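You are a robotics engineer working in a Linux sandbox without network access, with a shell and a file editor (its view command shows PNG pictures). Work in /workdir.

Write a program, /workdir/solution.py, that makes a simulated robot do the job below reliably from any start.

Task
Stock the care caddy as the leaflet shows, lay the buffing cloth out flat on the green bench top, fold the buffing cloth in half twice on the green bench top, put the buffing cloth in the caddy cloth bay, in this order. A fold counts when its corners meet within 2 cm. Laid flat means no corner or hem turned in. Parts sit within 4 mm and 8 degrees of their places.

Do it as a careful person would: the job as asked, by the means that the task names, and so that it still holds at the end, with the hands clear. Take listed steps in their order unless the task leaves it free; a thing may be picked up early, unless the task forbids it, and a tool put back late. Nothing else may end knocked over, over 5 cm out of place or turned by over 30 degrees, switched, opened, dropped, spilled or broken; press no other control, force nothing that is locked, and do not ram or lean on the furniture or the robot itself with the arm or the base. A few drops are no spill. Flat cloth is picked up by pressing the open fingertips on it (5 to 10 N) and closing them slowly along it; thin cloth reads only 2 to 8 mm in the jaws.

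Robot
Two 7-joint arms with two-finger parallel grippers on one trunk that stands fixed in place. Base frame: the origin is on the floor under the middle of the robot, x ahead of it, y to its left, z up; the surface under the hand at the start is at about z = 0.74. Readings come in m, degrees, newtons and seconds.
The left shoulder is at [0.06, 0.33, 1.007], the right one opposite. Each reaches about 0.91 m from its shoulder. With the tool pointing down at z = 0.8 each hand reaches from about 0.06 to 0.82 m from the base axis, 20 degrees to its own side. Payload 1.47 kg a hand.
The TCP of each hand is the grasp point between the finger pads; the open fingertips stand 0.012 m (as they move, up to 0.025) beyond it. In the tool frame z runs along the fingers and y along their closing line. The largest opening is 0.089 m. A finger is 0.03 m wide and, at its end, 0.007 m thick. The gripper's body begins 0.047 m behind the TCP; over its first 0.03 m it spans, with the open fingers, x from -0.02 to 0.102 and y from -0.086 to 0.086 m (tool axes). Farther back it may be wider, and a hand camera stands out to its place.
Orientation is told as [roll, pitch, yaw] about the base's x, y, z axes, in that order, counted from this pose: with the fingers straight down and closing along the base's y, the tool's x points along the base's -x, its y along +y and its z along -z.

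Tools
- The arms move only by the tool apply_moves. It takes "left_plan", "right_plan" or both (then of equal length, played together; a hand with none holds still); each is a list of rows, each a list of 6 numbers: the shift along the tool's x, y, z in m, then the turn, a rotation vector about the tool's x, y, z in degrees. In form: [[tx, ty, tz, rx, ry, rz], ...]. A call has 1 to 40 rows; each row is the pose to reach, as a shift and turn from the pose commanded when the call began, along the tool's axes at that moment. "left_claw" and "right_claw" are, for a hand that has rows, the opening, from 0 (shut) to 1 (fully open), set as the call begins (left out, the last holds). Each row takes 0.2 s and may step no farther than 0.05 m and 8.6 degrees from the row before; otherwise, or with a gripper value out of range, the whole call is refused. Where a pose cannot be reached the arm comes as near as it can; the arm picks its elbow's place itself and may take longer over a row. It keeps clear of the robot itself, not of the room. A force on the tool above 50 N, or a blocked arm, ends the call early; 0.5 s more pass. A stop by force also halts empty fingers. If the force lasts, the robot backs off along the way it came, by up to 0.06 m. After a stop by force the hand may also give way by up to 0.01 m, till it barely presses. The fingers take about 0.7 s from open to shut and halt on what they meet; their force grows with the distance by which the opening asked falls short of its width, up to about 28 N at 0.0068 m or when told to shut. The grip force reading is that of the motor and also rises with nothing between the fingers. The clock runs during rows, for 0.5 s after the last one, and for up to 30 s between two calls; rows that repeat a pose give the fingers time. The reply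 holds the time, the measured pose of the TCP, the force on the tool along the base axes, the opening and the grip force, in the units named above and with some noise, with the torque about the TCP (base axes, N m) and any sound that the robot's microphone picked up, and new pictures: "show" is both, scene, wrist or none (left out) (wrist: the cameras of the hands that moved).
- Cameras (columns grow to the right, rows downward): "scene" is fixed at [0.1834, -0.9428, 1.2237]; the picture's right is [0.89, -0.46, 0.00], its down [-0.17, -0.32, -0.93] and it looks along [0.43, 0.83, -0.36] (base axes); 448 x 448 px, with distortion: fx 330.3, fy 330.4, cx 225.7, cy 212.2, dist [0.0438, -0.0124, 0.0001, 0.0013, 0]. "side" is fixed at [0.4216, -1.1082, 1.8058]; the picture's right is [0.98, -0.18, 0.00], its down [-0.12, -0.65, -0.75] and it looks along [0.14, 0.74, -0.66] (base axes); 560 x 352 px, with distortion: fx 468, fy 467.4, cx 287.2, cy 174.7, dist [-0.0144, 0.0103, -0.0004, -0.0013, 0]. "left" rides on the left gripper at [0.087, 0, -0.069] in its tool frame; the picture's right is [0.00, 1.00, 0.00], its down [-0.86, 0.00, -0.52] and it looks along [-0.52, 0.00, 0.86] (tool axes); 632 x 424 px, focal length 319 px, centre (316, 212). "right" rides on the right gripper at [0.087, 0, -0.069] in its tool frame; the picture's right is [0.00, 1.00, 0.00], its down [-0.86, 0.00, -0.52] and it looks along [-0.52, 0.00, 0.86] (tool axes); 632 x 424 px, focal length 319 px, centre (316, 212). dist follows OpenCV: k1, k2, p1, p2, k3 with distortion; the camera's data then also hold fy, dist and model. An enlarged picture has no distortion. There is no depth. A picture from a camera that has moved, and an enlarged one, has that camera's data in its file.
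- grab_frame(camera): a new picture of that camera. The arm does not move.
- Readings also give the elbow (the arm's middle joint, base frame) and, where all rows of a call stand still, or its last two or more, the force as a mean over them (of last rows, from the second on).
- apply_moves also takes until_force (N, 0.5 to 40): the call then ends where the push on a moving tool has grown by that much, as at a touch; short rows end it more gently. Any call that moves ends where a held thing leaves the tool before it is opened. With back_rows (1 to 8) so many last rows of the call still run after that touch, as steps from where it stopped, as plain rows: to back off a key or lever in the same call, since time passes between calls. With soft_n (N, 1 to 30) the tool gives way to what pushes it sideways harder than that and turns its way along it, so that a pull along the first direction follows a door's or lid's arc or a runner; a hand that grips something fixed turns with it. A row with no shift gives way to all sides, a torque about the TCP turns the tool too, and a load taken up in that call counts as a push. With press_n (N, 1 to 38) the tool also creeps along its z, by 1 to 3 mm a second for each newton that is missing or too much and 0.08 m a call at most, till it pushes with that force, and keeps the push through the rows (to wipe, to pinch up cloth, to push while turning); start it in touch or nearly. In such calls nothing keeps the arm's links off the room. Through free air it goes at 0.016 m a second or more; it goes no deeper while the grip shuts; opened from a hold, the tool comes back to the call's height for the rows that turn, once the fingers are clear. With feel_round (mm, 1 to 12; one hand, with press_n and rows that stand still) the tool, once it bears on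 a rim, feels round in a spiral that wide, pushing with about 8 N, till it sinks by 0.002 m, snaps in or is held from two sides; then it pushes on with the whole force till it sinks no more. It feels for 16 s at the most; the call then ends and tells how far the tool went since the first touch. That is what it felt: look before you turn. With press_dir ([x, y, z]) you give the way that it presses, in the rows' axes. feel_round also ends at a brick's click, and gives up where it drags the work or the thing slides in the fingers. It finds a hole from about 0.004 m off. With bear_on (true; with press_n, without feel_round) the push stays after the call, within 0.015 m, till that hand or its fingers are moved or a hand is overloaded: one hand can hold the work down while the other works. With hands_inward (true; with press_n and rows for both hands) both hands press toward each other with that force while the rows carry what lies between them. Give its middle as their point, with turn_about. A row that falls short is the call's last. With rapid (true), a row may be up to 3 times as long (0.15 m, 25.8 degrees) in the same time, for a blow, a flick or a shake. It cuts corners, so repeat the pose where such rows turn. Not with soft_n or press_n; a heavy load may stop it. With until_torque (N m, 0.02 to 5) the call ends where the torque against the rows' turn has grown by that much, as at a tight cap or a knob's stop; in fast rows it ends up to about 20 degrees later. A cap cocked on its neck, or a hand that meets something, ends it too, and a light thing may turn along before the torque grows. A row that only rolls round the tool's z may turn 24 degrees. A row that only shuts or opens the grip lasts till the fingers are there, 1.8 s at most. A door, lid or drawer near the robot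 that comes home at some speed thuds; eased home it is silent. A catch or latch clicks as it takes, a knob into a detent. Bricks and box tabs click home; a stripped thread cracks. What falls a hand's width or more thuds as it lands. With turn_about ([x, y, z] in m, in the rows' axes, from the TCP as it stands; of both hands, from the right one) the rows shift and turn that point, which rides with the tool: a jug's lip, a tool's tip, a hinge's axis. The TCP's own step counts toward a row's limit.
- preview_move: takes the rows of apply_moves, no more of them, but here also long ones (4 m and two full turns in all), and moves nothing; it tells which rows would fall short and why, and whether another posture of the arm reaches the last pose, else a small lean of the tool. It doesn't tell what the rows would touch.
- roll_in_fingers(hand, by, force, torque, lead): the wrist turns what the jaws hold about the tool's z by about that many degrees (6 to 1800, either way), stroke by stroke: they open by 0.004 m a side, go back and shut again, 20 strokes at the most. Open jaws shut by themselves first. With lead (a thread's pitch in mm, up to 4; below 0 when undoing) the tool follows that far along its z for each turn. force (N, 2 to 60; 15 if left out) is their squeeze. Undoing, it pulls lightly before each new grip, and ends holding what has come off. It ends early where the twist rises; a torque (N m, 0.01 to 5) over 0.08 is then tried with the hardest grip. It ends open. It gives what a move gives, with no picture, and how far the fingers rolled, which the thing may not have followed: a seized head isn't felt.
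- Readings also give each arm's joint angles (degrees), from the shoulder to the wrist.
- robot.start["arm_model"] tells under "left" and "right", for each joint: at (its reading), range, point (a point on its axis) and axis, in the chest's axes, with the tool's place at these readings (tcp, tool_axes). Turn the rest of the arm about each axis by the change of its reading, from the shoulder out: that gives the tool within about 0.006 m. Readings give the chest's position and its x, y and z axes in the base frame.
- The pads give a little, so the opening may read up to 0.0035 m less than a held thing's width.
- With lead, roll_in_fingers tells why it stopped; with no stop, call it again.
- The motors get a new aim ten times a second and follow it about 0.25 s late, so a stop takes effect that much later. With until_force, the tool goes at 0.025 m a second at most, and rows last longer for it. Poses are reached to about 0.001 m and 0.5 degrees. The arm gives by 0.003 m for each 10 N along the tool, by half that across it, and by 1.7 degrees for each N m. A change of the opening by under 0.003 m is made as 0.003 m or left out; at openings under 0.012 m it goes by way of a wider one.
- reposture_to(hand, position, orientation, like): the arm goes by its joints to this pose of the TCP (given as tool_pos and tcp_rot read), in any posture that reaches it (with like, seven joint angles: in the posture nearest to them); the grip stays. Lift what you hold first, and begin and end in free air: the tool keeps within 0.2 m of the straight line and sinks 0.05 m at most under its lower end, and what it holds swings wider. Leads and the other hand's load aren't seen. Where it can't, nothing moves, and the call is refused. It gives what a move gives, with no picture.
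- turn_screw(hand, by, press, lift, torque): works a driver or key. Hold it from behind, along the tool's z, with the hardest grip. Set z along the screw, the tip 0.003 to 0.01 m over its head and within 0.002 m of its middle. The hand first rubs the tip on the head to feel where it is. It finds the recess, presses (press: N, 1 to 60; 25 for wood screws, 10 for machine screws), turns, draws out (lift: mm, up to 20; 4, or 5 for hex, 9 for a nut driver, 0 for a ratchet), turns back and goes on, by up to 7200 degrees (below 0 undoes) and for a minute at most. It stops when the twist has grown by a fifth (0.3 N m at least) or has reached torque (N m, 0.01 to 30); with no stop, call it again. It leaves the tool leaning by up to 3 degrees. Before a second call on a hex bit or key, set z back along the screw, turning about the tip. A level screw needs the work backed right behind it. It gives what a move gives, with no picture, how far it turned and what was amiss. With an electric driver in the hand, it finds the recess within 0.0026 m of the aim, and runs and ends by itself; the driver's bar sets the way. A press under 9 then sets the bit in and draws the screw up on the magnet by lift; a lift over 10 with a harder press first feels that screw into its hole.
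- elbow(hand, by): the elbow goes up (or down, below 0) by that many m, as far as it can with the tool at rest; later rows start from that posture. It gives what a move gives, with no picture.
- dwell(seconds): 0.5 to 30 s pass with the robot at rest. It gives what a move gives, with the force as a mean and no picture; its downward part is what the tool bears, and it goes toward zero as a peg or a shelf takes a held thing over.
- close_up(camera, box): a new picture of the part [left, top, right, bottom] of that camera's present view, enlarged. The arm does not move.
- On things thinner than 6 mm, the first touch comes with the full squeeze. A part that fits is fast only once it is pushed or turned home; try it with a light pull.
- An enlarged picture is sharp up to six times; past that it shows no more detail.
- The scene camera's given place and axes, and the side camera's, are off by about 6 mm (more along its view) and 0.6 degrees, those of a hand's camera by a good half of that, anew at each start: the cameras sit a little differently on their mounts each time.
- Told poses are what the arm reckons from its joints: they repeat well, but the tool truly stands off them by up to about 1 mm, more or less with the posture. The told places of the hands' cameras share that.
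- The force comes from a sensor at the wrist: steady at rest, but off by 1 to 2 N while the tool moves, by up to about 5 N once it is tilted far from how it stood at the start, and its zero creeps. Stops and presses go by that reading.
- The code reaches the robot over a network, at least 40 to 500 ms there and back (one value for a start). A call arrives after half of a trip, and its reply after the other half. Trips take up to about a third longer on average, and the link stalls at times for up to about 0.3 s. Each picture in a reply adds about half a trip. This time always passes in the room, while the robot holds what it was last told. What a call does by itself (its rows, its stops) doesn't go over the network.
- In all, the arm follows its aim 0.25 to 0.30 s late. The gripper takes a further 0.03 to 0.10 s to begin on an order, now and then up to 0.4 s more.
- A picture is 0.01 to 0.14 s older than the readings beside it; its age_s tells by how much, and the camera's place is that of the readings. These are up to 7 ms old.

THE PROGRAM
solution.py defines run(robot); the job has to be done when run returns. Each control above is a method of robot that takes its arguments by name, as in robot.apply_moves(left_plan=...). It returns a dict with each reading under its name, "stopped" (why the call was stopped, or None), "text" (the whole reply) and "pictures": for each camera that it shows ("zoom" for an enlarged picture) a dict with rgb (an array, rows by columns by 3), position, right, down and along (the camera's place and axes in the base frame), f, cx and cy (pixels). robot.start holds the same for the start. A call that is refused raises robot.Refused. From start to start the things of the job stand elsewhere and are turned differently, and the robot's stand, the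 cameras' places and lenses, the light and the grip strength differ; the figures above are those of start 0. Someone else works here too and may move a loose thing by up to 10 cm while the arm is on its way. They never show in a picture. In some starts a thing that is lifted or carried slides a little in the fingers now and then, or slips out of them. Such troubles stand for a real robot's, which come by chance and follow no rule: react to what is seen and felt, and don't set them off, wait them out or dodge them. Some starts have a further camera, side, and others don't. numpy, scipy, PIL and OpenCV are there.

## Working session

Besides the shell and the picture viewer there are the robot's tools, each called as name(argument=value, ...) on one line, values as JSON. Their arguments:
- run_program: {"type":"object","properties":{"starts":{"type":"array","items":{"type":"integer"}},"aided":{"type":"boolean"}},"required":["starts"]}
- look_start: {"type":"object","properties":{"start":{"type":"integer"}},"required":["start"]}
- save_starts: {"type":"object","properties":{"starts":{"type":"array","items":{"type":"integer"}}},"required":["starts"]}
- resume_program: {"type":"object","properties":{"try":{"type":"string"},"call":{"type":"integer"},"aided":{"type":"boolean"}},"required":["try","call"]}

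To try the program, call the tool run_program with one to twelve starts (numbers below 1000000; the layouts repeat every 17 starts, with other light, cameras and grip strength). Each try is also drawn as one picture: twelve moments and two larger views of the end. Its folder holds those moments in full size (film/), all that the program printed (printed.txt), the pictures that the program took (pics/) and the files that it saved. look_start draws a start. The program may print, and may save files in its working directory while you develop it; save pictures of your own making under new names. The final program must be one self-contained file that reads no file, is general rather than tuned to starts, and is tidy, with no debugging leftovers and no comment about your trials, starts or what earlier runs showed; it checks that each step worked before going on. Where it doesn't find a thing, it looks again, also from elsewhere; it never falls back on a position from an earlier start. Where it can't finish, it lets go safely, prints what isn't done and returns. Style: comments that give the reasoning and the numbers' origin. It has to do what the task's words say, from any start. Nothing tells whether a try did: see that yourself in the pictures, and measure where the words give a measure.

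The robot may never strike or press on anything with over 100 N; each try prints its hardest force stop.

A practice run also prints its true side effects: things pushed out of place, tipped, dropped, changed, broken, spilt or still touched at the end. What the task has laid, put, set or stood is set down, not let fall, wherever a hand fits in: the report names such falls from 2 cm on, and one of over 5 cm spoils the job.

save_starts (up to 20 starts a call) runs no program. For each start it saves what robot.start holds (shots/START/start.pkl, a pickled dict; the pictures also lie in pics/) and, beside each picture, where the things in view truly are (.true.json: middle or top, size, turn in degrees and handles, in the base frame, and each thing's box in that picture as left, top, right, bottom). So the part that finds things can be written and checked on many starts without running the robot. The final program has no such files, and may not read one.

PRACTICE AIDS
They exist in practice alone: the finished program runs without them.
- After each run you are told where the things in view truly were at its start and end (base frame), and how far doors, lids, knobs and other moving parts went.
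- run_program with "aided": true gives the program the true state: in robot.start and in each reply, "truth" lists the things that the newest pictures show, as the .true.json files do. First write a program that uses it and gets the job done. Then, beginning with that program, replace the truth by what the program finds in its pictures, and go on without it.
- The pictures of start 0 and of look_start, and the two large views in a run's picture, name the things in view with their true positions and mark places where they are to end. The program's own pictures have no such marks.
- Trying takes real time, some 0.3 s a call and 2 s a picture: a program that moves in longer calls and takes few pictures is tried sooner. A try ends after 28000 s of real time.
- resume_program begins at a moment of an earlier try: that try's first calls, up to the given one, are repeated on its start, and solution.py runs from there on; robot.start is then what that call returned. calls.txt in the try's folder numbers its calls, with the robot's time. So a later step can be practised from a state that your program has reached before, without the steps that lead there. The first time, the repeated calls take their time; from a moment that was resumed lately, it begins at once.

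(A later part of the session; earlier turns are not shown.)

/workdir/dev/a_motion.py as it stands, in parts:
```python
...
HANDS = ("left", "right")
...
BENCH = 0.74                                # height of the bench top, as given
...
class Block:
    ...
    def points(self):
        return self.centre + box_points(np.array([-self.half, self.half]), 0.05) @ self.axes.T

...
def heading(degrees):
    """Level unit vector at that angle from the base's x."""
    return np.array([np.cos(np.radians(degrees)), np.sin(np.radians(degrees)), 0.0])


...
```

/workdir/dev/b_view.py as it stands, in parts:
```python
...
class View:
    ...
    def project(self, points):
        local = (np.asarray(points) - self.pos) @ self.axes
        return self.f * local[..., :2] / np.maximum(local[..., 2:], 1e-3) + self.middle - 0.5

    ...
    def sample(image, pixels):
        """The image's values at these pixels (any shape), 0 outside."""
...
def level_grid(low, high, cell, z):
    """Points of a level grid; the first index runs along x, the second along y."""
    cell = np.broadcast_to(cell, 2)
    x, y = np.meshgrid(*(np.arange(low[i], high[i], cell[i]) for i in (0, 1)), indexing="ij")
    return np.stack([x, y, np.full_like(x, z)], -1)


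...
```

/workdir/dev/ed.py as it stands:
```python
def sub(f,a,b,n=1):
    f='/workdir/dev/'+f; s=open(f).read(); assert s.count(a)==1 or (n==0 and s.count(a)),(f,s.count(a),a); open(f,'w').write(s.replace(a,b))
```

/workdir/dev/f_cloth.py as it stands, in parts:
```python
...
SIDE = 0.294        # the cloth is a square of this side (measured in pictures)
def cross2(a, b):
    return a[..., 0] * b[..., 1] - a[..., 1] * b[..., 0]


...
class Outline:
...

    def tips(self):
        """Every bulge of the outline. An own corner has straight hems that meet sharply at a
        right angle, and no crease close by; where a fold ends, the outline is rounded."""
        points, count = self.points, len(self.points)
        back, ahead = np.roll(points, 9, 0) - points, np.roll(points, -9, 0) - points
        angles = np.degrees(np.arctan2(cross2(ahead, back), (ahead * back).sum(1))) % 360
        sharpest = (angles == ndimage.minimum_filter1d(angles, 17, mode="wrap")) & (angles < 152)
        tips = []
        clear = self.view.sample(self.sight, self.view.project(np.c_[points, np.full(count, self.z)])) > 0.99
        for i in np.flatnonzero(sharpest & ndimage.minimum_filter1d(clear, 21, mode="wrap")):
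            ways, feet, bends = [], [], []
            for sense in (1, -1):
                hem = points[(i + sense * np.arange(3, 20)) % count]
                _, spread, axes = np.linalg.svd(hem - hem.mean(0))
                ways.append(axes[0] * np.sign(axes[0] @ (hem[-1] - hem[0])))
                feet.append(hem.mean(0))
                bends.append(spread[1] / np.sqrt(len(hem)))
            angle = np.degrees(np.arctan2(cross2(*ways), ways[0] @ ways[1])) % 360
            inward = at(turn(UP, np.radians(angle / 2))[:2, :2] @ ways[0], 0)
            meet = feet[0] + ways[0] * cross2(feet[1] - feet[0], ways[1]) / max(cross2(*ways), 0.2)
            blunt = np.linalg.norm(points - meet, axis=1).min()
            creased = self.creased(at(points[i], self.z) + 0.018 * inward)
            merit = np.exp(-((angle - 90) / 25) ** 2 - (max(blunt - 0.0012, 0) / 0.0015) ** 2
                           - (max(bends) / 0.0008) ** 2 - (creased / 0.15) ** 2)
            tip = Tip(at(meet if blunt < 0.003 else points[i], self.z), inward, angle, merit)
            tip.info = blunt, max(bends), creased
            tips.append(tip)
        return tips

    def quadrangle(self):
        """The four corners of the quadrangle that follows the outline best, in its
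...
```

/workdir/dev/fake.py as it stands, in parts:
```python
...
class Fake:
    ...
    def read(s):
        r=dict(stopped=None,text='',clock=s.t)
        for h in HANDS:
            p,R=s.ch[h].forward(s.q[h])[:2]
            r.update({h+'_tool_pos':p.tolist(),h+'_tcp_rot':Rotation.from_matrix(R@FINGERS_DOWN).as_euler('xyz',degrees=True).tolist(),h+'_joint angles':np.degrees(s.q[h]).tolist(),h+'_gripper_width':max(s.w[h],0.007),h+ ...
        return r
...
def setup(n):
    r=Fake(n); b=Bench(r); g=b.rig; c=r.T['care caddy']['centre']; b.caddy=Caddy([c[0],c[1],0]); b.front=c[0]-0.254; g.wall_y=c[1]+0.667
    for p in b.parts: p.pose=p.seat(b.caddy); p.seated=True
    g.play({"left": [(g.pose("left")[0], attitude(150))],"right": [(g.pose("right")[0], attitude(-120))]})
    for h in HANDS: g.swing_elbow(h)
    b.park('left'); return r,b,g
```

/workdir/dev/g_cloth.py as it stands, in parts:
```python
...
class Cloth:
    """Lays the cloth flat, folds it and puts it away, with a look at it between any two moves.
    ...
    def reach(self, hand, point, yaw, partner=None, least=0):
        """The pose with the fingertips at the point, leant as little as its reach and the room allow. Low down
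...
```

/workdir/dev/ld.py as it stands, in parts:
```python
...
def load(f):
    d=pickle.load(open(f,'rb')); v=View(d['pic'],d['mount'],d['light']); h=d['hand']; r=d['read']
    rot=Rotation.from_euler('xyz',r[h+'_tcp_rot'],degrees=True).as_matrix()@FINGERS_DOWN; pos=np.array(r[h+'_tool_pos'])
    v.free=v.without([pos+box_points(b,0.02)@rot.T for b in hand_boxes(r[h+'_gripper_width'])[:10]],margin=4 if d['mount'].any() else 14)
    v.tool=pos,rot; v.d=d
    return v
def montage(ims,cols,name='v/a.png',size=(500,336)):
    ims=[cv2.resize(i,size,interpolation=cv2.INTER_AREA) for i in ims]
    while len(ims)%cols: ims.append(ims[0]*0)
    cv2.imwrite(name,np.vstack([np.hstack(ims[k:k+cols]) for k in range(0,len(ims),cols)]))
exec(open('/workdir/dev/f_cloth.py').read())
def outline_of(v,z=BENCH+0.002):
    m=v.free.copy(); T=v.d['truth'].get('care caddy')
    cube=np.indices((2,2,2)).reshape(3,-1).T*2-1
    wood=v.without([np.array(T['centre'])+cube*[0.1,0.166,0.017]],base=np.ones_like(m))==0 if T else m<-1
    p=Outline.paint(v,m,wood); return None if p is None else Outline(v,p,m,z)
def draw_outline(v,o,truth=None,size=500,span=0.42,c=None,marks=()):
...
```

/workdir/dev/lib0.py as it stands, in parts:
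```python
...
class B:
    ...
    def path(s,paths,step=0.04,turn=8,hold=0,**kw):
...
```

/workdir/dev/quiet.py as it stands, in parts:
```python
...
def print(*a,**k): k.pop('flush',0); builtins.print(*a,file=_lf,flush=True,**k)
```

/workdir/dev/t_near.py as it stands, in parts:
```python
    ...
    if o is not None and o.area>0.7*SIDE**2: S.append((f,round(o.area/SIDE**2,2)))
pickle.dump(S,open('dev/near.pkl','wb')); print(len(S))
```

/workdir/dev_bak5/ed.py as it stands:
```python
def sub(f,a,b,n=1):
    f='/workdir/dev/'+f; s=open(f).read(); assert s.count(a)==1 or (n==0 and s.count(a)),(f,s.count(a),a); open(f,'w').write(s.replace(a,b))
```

View /workdir/v/a.png

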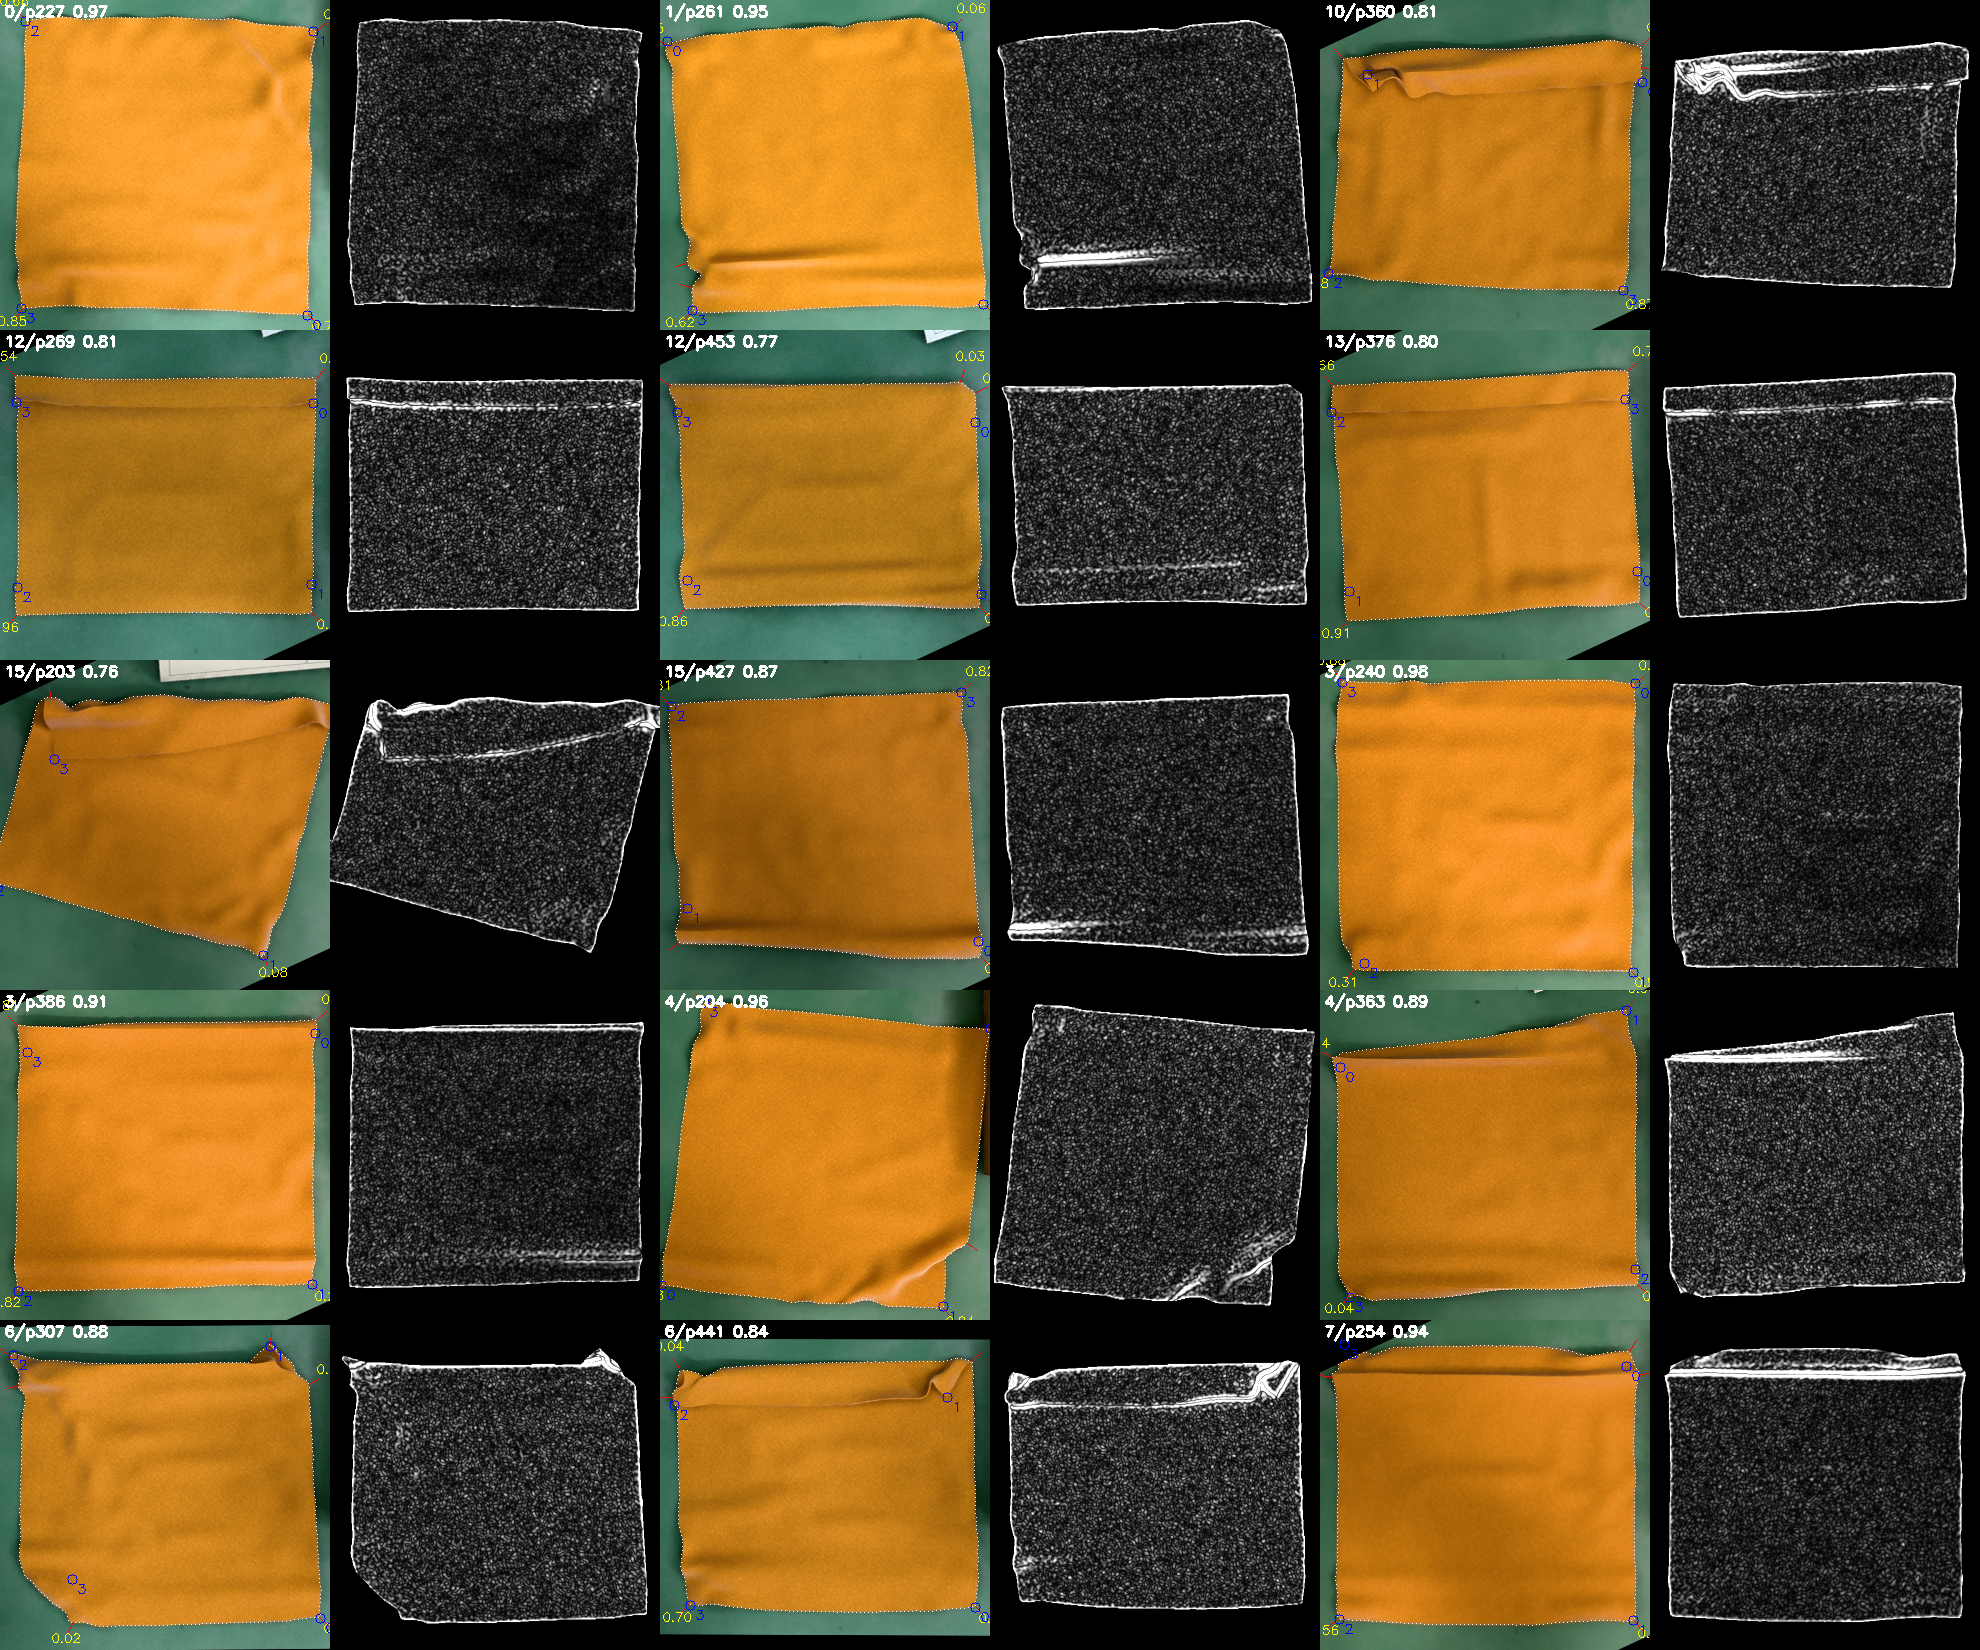

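```bash
cd /workdir && cat > dev/t_tab.py <<'EOF'
exec(open('/workdir/dev/ld.py').read())
import os,re
run=sys.argv[1]
for s in sorted(int(d.split('start')[1]) for d in glob.glob(f'runs/{run}_start*')):
    L=open(f'runs/{run}_start{s}/log.txt').read().split('\n'); act={}
    for l in L:
        m=re.match(r'#(\d+) t=\d+ chose \[(\d+), .*\] \[(-?\d+), (-?\d+), (\d+), (\d+)\]$',l)
        if m: act[int(m[1])]=(int(m[2]),int(m[4]),int(m[6]))
    print('start',s)
    for f in sorted(glob.glob(f'runs/{run}_start{s}/p*r.pkl')):
        d=pickle.load(open(f,'rb'))
        if d['who'] not in ('look','enlarged') or d['pic']['f']<345: continue
        v=load(f); o=outline_of(v); n=int(os.path.basename(f)[1:4])
        if o is None or o.area<0.66*SIDE**2: continue
        C=np.array(d['truth']['buffing cloth']['own_corners']); q=o.quadrangle()[0]
        def st(i):
            c=C[i]; dd=np.linalg.norm((q-c)[:,:2],axis=1).min()*1e3
            return f"{i}:"+('   .' if dd<13 else f"{'U' if c[2]<0.7425 else 'O'}{dd:3.0f}")
        idx=np.argsort(C[:,0]); a=act.get(n); how=''
        if a: near=a[0]<o.centre[0]*1e3; how=('near' if near else 'far ')+(' same' if near==(a[1]<0) else ' FLIP')+(' iron' if a[2] else '')
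        print(f"  {n} {o.area/SIDE**2:.2f} near",*[st(i) for i in sorted(idx[:2],key=lambda i:-C[i,1])],' far',*[st(i) for i in sorted(idx[2:],key=lambda i:-C[i,1])],' ->',how)
EOF
python3 dev/t_tab.py 036
```

```text
start 0
  227 0.97 near 3:   . 0:   .  far 2:   . 1:   .  -> 
  369 0.73 near 1:   . 2:   .  far 0:O 13 3:   .  -> near same iron
  391 0.91 near 1:U 27 2:   .  far 0:   . 3:   .  -> far  same iron
  419 0.98 near 1:O 20 2:   .  far 0:   . 3:   .  -> far  same
  438 0.95 near 1:O 21 2:   .  far 0:   . 3:   .  -> far  same
  457 0.90 near 1:O 21 2:   .  far 0:   . 3:   .  -> near FLIP
start 1
  237 0.82 near 3:   . 2:   .  far 0:O 38 1:O 57  -> near same iron
  261 0.95 near 3:   . 2:   .  far 0:   . 1:U 14  -> near FLIP
  281 0.82 near 0:   . 1:   .  far 3:O 34 2:O 25  -> far  same
  301 0.67 near 0:   . 1:   .  far 3:O 20 2:   .  -> near FLIP
  323 0.85 near 3:   . 2:   .  far 0:O 38 1:O 49  -> far  same iron
  348 0.75 near 3:   . 2:   .  far 0:O 22 1:O 32  -> near same iron
  370 0.99 near 3:   . 2:   .  far 0:   . 1:   .  -> 
start 2
  178 0.99 near 3:   . 0:   .  far 2:   . 1:   .  -> 
  471 0.70 near 2:U 48 1:   .  far 3:U 70 0:O 44  -> far  same iron
start 3
  193 0.79 near 2:U 46 1:   .  far 3:O 67 0:O 42  -> near same iron
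  215 0.97 near 2:U 38 1:   .  far 3:   . 0:   .  -> far  same iron
  240 0.98 near 2:U 24 1:   .  far 3:   . 0:   .  -> near same iron
  262 0.92 near 2:   . 1:   .  far 3:U 22 0:U 15  -> near FLIP
  281 0.90 near 3:   . 0:   .  far 2:O 31 1:O 34  -> near same iron
  302 0.98 near 3:O 16 0:   .  far 2:   . 1:   .  -> far  same iron
  320 0.94 near 3:   . 0:   .  far 2:   . 1:   .  -> near FLIP
  340 0.85 near 2:   . 1:   .  far 3:O 50 0:O 43  -> far  same iron
  364 0.84 near 2:   . 1:   .  far 3:O 46 0:O 37  -> near same iron
  386 0.91 near 2:   . 1:   .  far 3:U 27 0:U 13  -> far  same
  408 0.81 near 2:   . 1:   .  far 3:O 32 0:O 21  -> near same iron
  429 0.92 near 2:   . 1:   .  far 3:U 18 0:U 14  -> near FLIP
  448 0.89 near 3:   . 0:   .  far 2:O 30 1:O 22  -> near FLIP
  466 0.86 near 2:   . 1:   .  far 3:O 44 0:O 39  -> near same iron
  487 0.98 near 2:   . 1:   .  far 3:   . 0:   .  -> far  same iron
start 4
  182 0.83 near 0:   . 1:U 34  far 3:U 17 2:O 40  -> near same iron
  204 0.96 near 0:   . 1:U 17  far 3:   . 2:   .  -> near FLIP
  222 0.86 near 3:   . 2:   .  far 0:O 27 1:O 45  -> near same iron
  245 0.96 near 3:O 14 2:U 13  far 0:   . 1:   .  -> far  same iron
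  270 0.91 near 3:   . 2:   .  far 0:   . 1:   .  -> near same iron
  292 0.95 near 3:O 18 2:   .  far 0:   . 1:   .  -> far  same iron
  316 0.94 near 3:   . 2:   .  far 0:   . 1:U 16  -> near same iron
  338 0.91 near 3:U 22 2:   .  far 0:   . 1:   .  -> far  same iron
  363 0.89 near 3:   . 2:U 15  far 0:   . 1:   .  -> far  same iron
  388 0.82 near 3:   . 2:U 15  far 0:U 38 1:   .  -> near FLIP
  408 0.85 near 0:   . 1:   .  far 3:O 40 2:O 40  -> near same iron
  429 0.99 near 0:   . 1:   .  far 3:   . 2:   .  -> 
start 5
start 6
  238 0.93 near 2:   . 1:U 33  far 3:O 85 0:   .  -> near FLIP
  261 0.83 near 3:U 65 0:   .  far 2:U 32 1:U 46  -> near same iron
  284 0.89 near 3:U 51 0:   .  far 2:   . 1:O 32  -> far  same
  307 0.88 near 3:U 70 0:   .  far 2:   . 1:O 42  -> near FLIP
  325 0.88 near 2:   . 1:U 26  far 3:O 55 0:O 29  -> far  same
  343 0.80 near 2:   . 1:U 32  far 3:O 41 0:O 27  -> near FLIP
  361 0.85 near 3:U 18 0:   .  far 2:O 48 1:O 48  -> near FLIP
  379 0.87 near 2:   . 1:U 44  far 3:O 33 0:O 30  -> far  same
  400 0.87 near 2:   . 1:U 40  far 3:   . 0:   .  -> far  same
  420 0.80 near 2:   . 1:U 40  far 3:U 35 0:   .  -> near FLIP
  441 0.84 near 3:   . 0:   .  far 2:O 38 1:O 46  -> near same iron
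  464 0.95 near 3:O 24 0:   .  far 2:   . 1:O 36  -> near FLIP
  486 0.86 near 2:   . 1:U 38  far 3:O 39 0:O 29  -> far  same iron
start 7
  164 0.88 near 2:   . 1:   .  far 3:O 32 0:O 27  -> near same iron
  185 0.91 near 2:U 36 1:U 16  far 3:   . 0:   .  -> far  same iron
  211 0.93 near 2:   . 1:   .  far 3:U 13 0:   .  -> near same iron
  232 0.91 near 2:U 13 1:   .  far 3:   . 0:   .  -> far  same
  254 0.94 near 2:   . 1:   .  far 3:   . 0:U 18  -> near same iron
  275 0.91 near 2:   . 1:U 15  far 3:   . 0:   .  -> far  same iron
  301 0.93 near 2:   . 1:   .  far 3:U 15 0:U 15  -> near same iron
  323 0.88 near 2:U 16 1:U 14  far 3:   . 0:   .  -> far  same
  342 0.85 near 2:   . 1:   .  far 3:U 18 0:U 21  -> far  same iron
  367 0.76 near 2:   . 1:   .  far 3:U 30 0:U 42  -> near same iron
  388 0.91 near 2:   . 1:U 15  far 3:U 26 0:   .  -> far  same
  408 0.83 near 2:   . 1:   .  far 3:O 13 0:U 18  -> near same iron
  430 0.88 near 2:U 21 1:U 16  far 3:U 24 0:   .  -> far  same
  450 0.83 near 2:   . 1:   .  far 3:O 14 0:U 17  -> near same iron
  471 0.92 near 2:   . 1:U 14  far 3:U 24 0:   .  -> near FLIP
  489 0.86 near 3:O 23 0:   .  far 2:U 36 1:O 37  -> far  same iron
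start 10
  317 0.76 near 2:   . 3:   .  far 1:O 53 0:O 38  -> near FLIP
  340 0.85 near 1:O 67 0:   .  far 2:O 39 3:O 32  -> near FLIP
  360 0.81 near 2:   . 3:   .  far 1:O 40 0:O 43  -> near same iron
  383 1.00 near 2:   . 3:   .  far 1:U 31 0:   .  -> near FLIP
  408 0.82 near 1:O 32 0:U 26  far 2:O 33 3:O 31  -> far  same
  467 0.77 near 1:O 15 0:U 18  far 2:O 32 3:O 66  -> far  same
start 12
  203 0.97 near 2:   . 1:   .  far 3:   . 0:   .  -> near FLIP
  225 0.89 near 3:   . 0:   .  far 2:U 26 1:O 28  -> near same iron
  248 1.00 near 3:   . 0:   .  far 2:   . 1:   .  -> near FLIP
  269 0.81 near 2:U 26 1:U 29  far 3:O 29 0:O 28  -> near same iron
  290 0.80 near 2:U 39 1:U 66  far 3:   . 0:   .  -> far  same
  317 0.81 near 2:U 28 1:O 33  far 3:   . 0:   .  -> near same iron
  338 0.76 near 2:U 35 1:O 14  far 3:   . 0:   .  -> far  same
  360 0.81 near 2:U 27 1:   .  far 3:U 25 0:   .  -> near same iron
  381 0.78 near 2:U 22 1:O 16  far 3:   . 0:   .  -> far  same
  406 0.81 near 2:U 28 1:   .  far 3:U 24 0:   .  -> near same iron
  427 0.70 near 2:U 58 1:O 18  far 3:U 18 0:U 19  -> far  same
  453 0.77 near 2:U 26 1:   .  far 3:O 29 0:U 39  -> near same iron
  474 0.78 near 2:O 17 1:U 24  far 3:U 19 0:U 23  -> far  same
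  496 0.77 near 2:   . 1:   .  far 3:O 39 0:O 26  -> far  same
  521 0.72 near 2:   . 1:   .  far 3:U 48 0:O 32  -> near same iron
start 13
  315 0.98 near 1:   . 0:   .  far 2:   . 3:   .  -> near FLIP
  335 0.95 near 1:   . 0:   .  far 2:   . 3:O 20  -> near FLIP
  356 0.90 near 2:   . 3:   .  far 1:O 30 0:O 41  -> near FLIP
  376 0.80 near 1:U 30 0:O 31  far 2:O 29 3:O 30  -> near same iron
  398 0.86 near 1:U 26 0:O 33  far 2:   . 3:   .  -> far  same
  421 0.80 near 1:U 29 0:O 32  far 2:   . 3:U 54  -> near same iron
  444 0.80 near 1:U 49 0:O 22  far 2:   . 3:   .  -> far  same
  465 0.81 near 1:O 29 0:O 30  far 2:U 19 3:   .  -> near same iron
  487 0.77 near 1:U 51 0:O 21  far 2:   . 3:O 18  -> far  same
  510 0.80 near 1:O 30 0:O 32  far 2:U 31 3:O 14  -> near same iron
start 15
  203 0.76 near 2:   . 1:   .  far 3:U 62 0:O 30  -> near FLIP
  222 0.84 near 3:   . 0:U 24  far 2:O 30 1:O 40  -> near same iron
  243 0.87 near 3:U 25 0:U 26  far 2:   . 1:   .  -> far  same
  265 0.95 near 3:   . 0:   .  far 2:   . 1:   .  -> near same iron
  288 1.00 near 3:   . 0:   .  far 2:   . 1:   .  -> 
  363 0.70 near 1:U 14 0:   .  far 2:O 75 3:O 33  -> near same iron
  384 0.86 near 1:U 28 0:U 41  far 2:   . 3:   .  -> far  same
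  406 0.88 near 1:U 19 0:   .  far 2:   . 3:   .  -> near same iron
  427 0.87 near 1:U 34 0:U 20  far 2:   . 3:   .  -> far  same
  448 0.94 near 1:U 18 0:   .  far 2:   . 3:   .  -> near same iron
  470 0.93 near 1:U 28 0:   .  far 2:   . 3:   .  -> far  same
  489 0.89 near 1:   . 0:   .  far 2:   . 3:   .  -> near same iron
```

```bash
cd /workdir && cat > dev/t_reach.py <<'EOF'
exec(open('/workdir/dev/fake.py').read())
r,b,g=setup(10); c=Cloth(b); g.obstacles=[]
for h in HANDS:
  for y in (0.02,0.1,0.2,0.28):
    out=[]
    for yaw in (90,135,225,270):
        best=[0,0]
        for x in np.arange(0.6,0.9,0.01):
            P=c.reach(h,np.array([x,y,BENCH]),yaw)
            if P is not None:
                best[1]=x
                if P[1][2,2]<-0.999: best[0]=x
        out.append(np.round(best,2).tolist())
    print(h,y,out)
EOF
python3 dev/t_reach.py
```

```text
left 0.02 [[0.7, 0.75], [0.7, 0.84], [0.7, 0.75], [0.7, 0.75]]
left 0.1 [[0.74, 0.77], [0.74, 0.86], [0.74, 0.8], [0.74, 0.77]]
left 0.2 [[0.76, 0.77], [0.76, 0.88], [0.76, 0.84], [0.76, 0.77]]
left 0.28 [[0.77, 0.77], [0.77, 0.87], [0.77, 0.86], [0.77, 0.77]]
right 0.02 [[0.68, 0.75], [0.68, 0.72], [0.68, 0.83], [0.68, 0.75]]
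right 0.1 [[0.63, 0.72], [0.63, 0.64], [0.63, 0.8], [0.63, 0.72]]
right 0.2 [[0.0, 0.67], [0, 0], [0.0, 0.73], [0.0, 0.67]]
right 0.28 [[0.0, 0.61], [0, 0], [0.0, 0.66], [0.0, 0.61]]
```

```bash
cd /workdir && python3 - <<'EOF'
exec(open('/workdir/dev/ed.py').read())
sub('f_cloth.py','''    def tips(self):''','''    def seams(self):
        """The points where a hem or a ridge shows within the outline, and the lines' normals. A hem is a line
        of 1 to 2 mm that is a few per cent darker or paler; summed over 20 mm, it stands well out of the grain."""
        cell = 0.0007
        grid = level_grid(self.points.min(0), self.points.max(0), cell, self.z)
        pixels = self.view.project(grid)
        inside = self.view.sample(self.pixels * self.sight, pixels) > 0.99
        depth = cv2.distanceTransform(np.pad(inside, 1).astype(np.uint8), cv2.DIST_L2, 3)[1:-1, 1:-1] * cell
        bright = self.view.sample(self.view.log, pixels)[..., :2].mean(2)
        inner = (depth > 0.003).astype(np.float32)
        fine, coarse = (cv2.GaussianBlur(bright * inner, (0, 0), s) / (cv2.GaussianBlur(inner, (0, 0), s) + 1e-6) for s in (1, 3))
        normals = np.array([heading(angle) for angle in range(0, 180, 12)])
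        offsets, lines = np.indices((31, 31)).transpose(1, 2, 0) - 15, []
        for normal in normals[:, :2]:
            kernel = np.exp(-(offsets @ normal) ** 2 / 1.2 - cross2(offsets, normal) ** 2 / 128)
            lines.append(np.abs(cv2.filter2D((fine - coarse) * inner, -1, kernel / kernel.sum())))
        strength = np.max(lines, 0) * (depth > 0.006)
        grain = np.median(strength[depth > 0.006])
        labels, count = ndimage.label(strength > 2.1 * grain, np.ones((3, 3)))
        found = np.r_[False, ndimage.maximum(strength, labels, np.arange(1, count + 1)) > 3.2 * grain][labels]
        self.dbg = strength / grain, grid
        return grid[found], normals[np.argmax(lines, 0)[found]]

    def tips(self):''')
EOF
cat > dev/t_edge.py <<'EOF'
exec(open('/workdir/dev/ld.py').read())
import os
S=pickle.load(open('dev/near.pkl','rb')); ims=[]
for f,a in S[int(sys.argv[1])::int(sys.argv[2])][:30]:
    v=load(f); o=outline_of(v); N=330; c=o.middle; t=time.time(); P,Nn=o.seams(); t=time.time()-t
    im=draw_outline(v,None,v.d['truth']['buffing cloth']['own_corners'],size=N,span=0.33,c=c); cv2.putText(im,f.split('start')[1][:-5]+' %.2f'%a,(4,16),0,0.5,(255,255,255),2)
    px=lambda p:np.round(N/2-(np.atleast_2d(p)[:,[1,0]]-c[[1,0]])*N/0.33).astype(int).clip(0,N-1)
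    q=px(P); im[q[:,1],q[:,0]]=(0,0,160)
    if hasattr(o,'flaps'):
        for p,w,*_ in o.flaps(): cv2.arrowedLine(im,tuple(px(p)[0].tolist()),tuple(px(p+0.076*heading(w))[0].tolist()),(255,255,255),2)
    ims+=[im]
montage(ims,6,size=(330,330)); print(t)
EOF
python3 dev/t_edge.py 1 4
```

```text
0.08730888366699219
```

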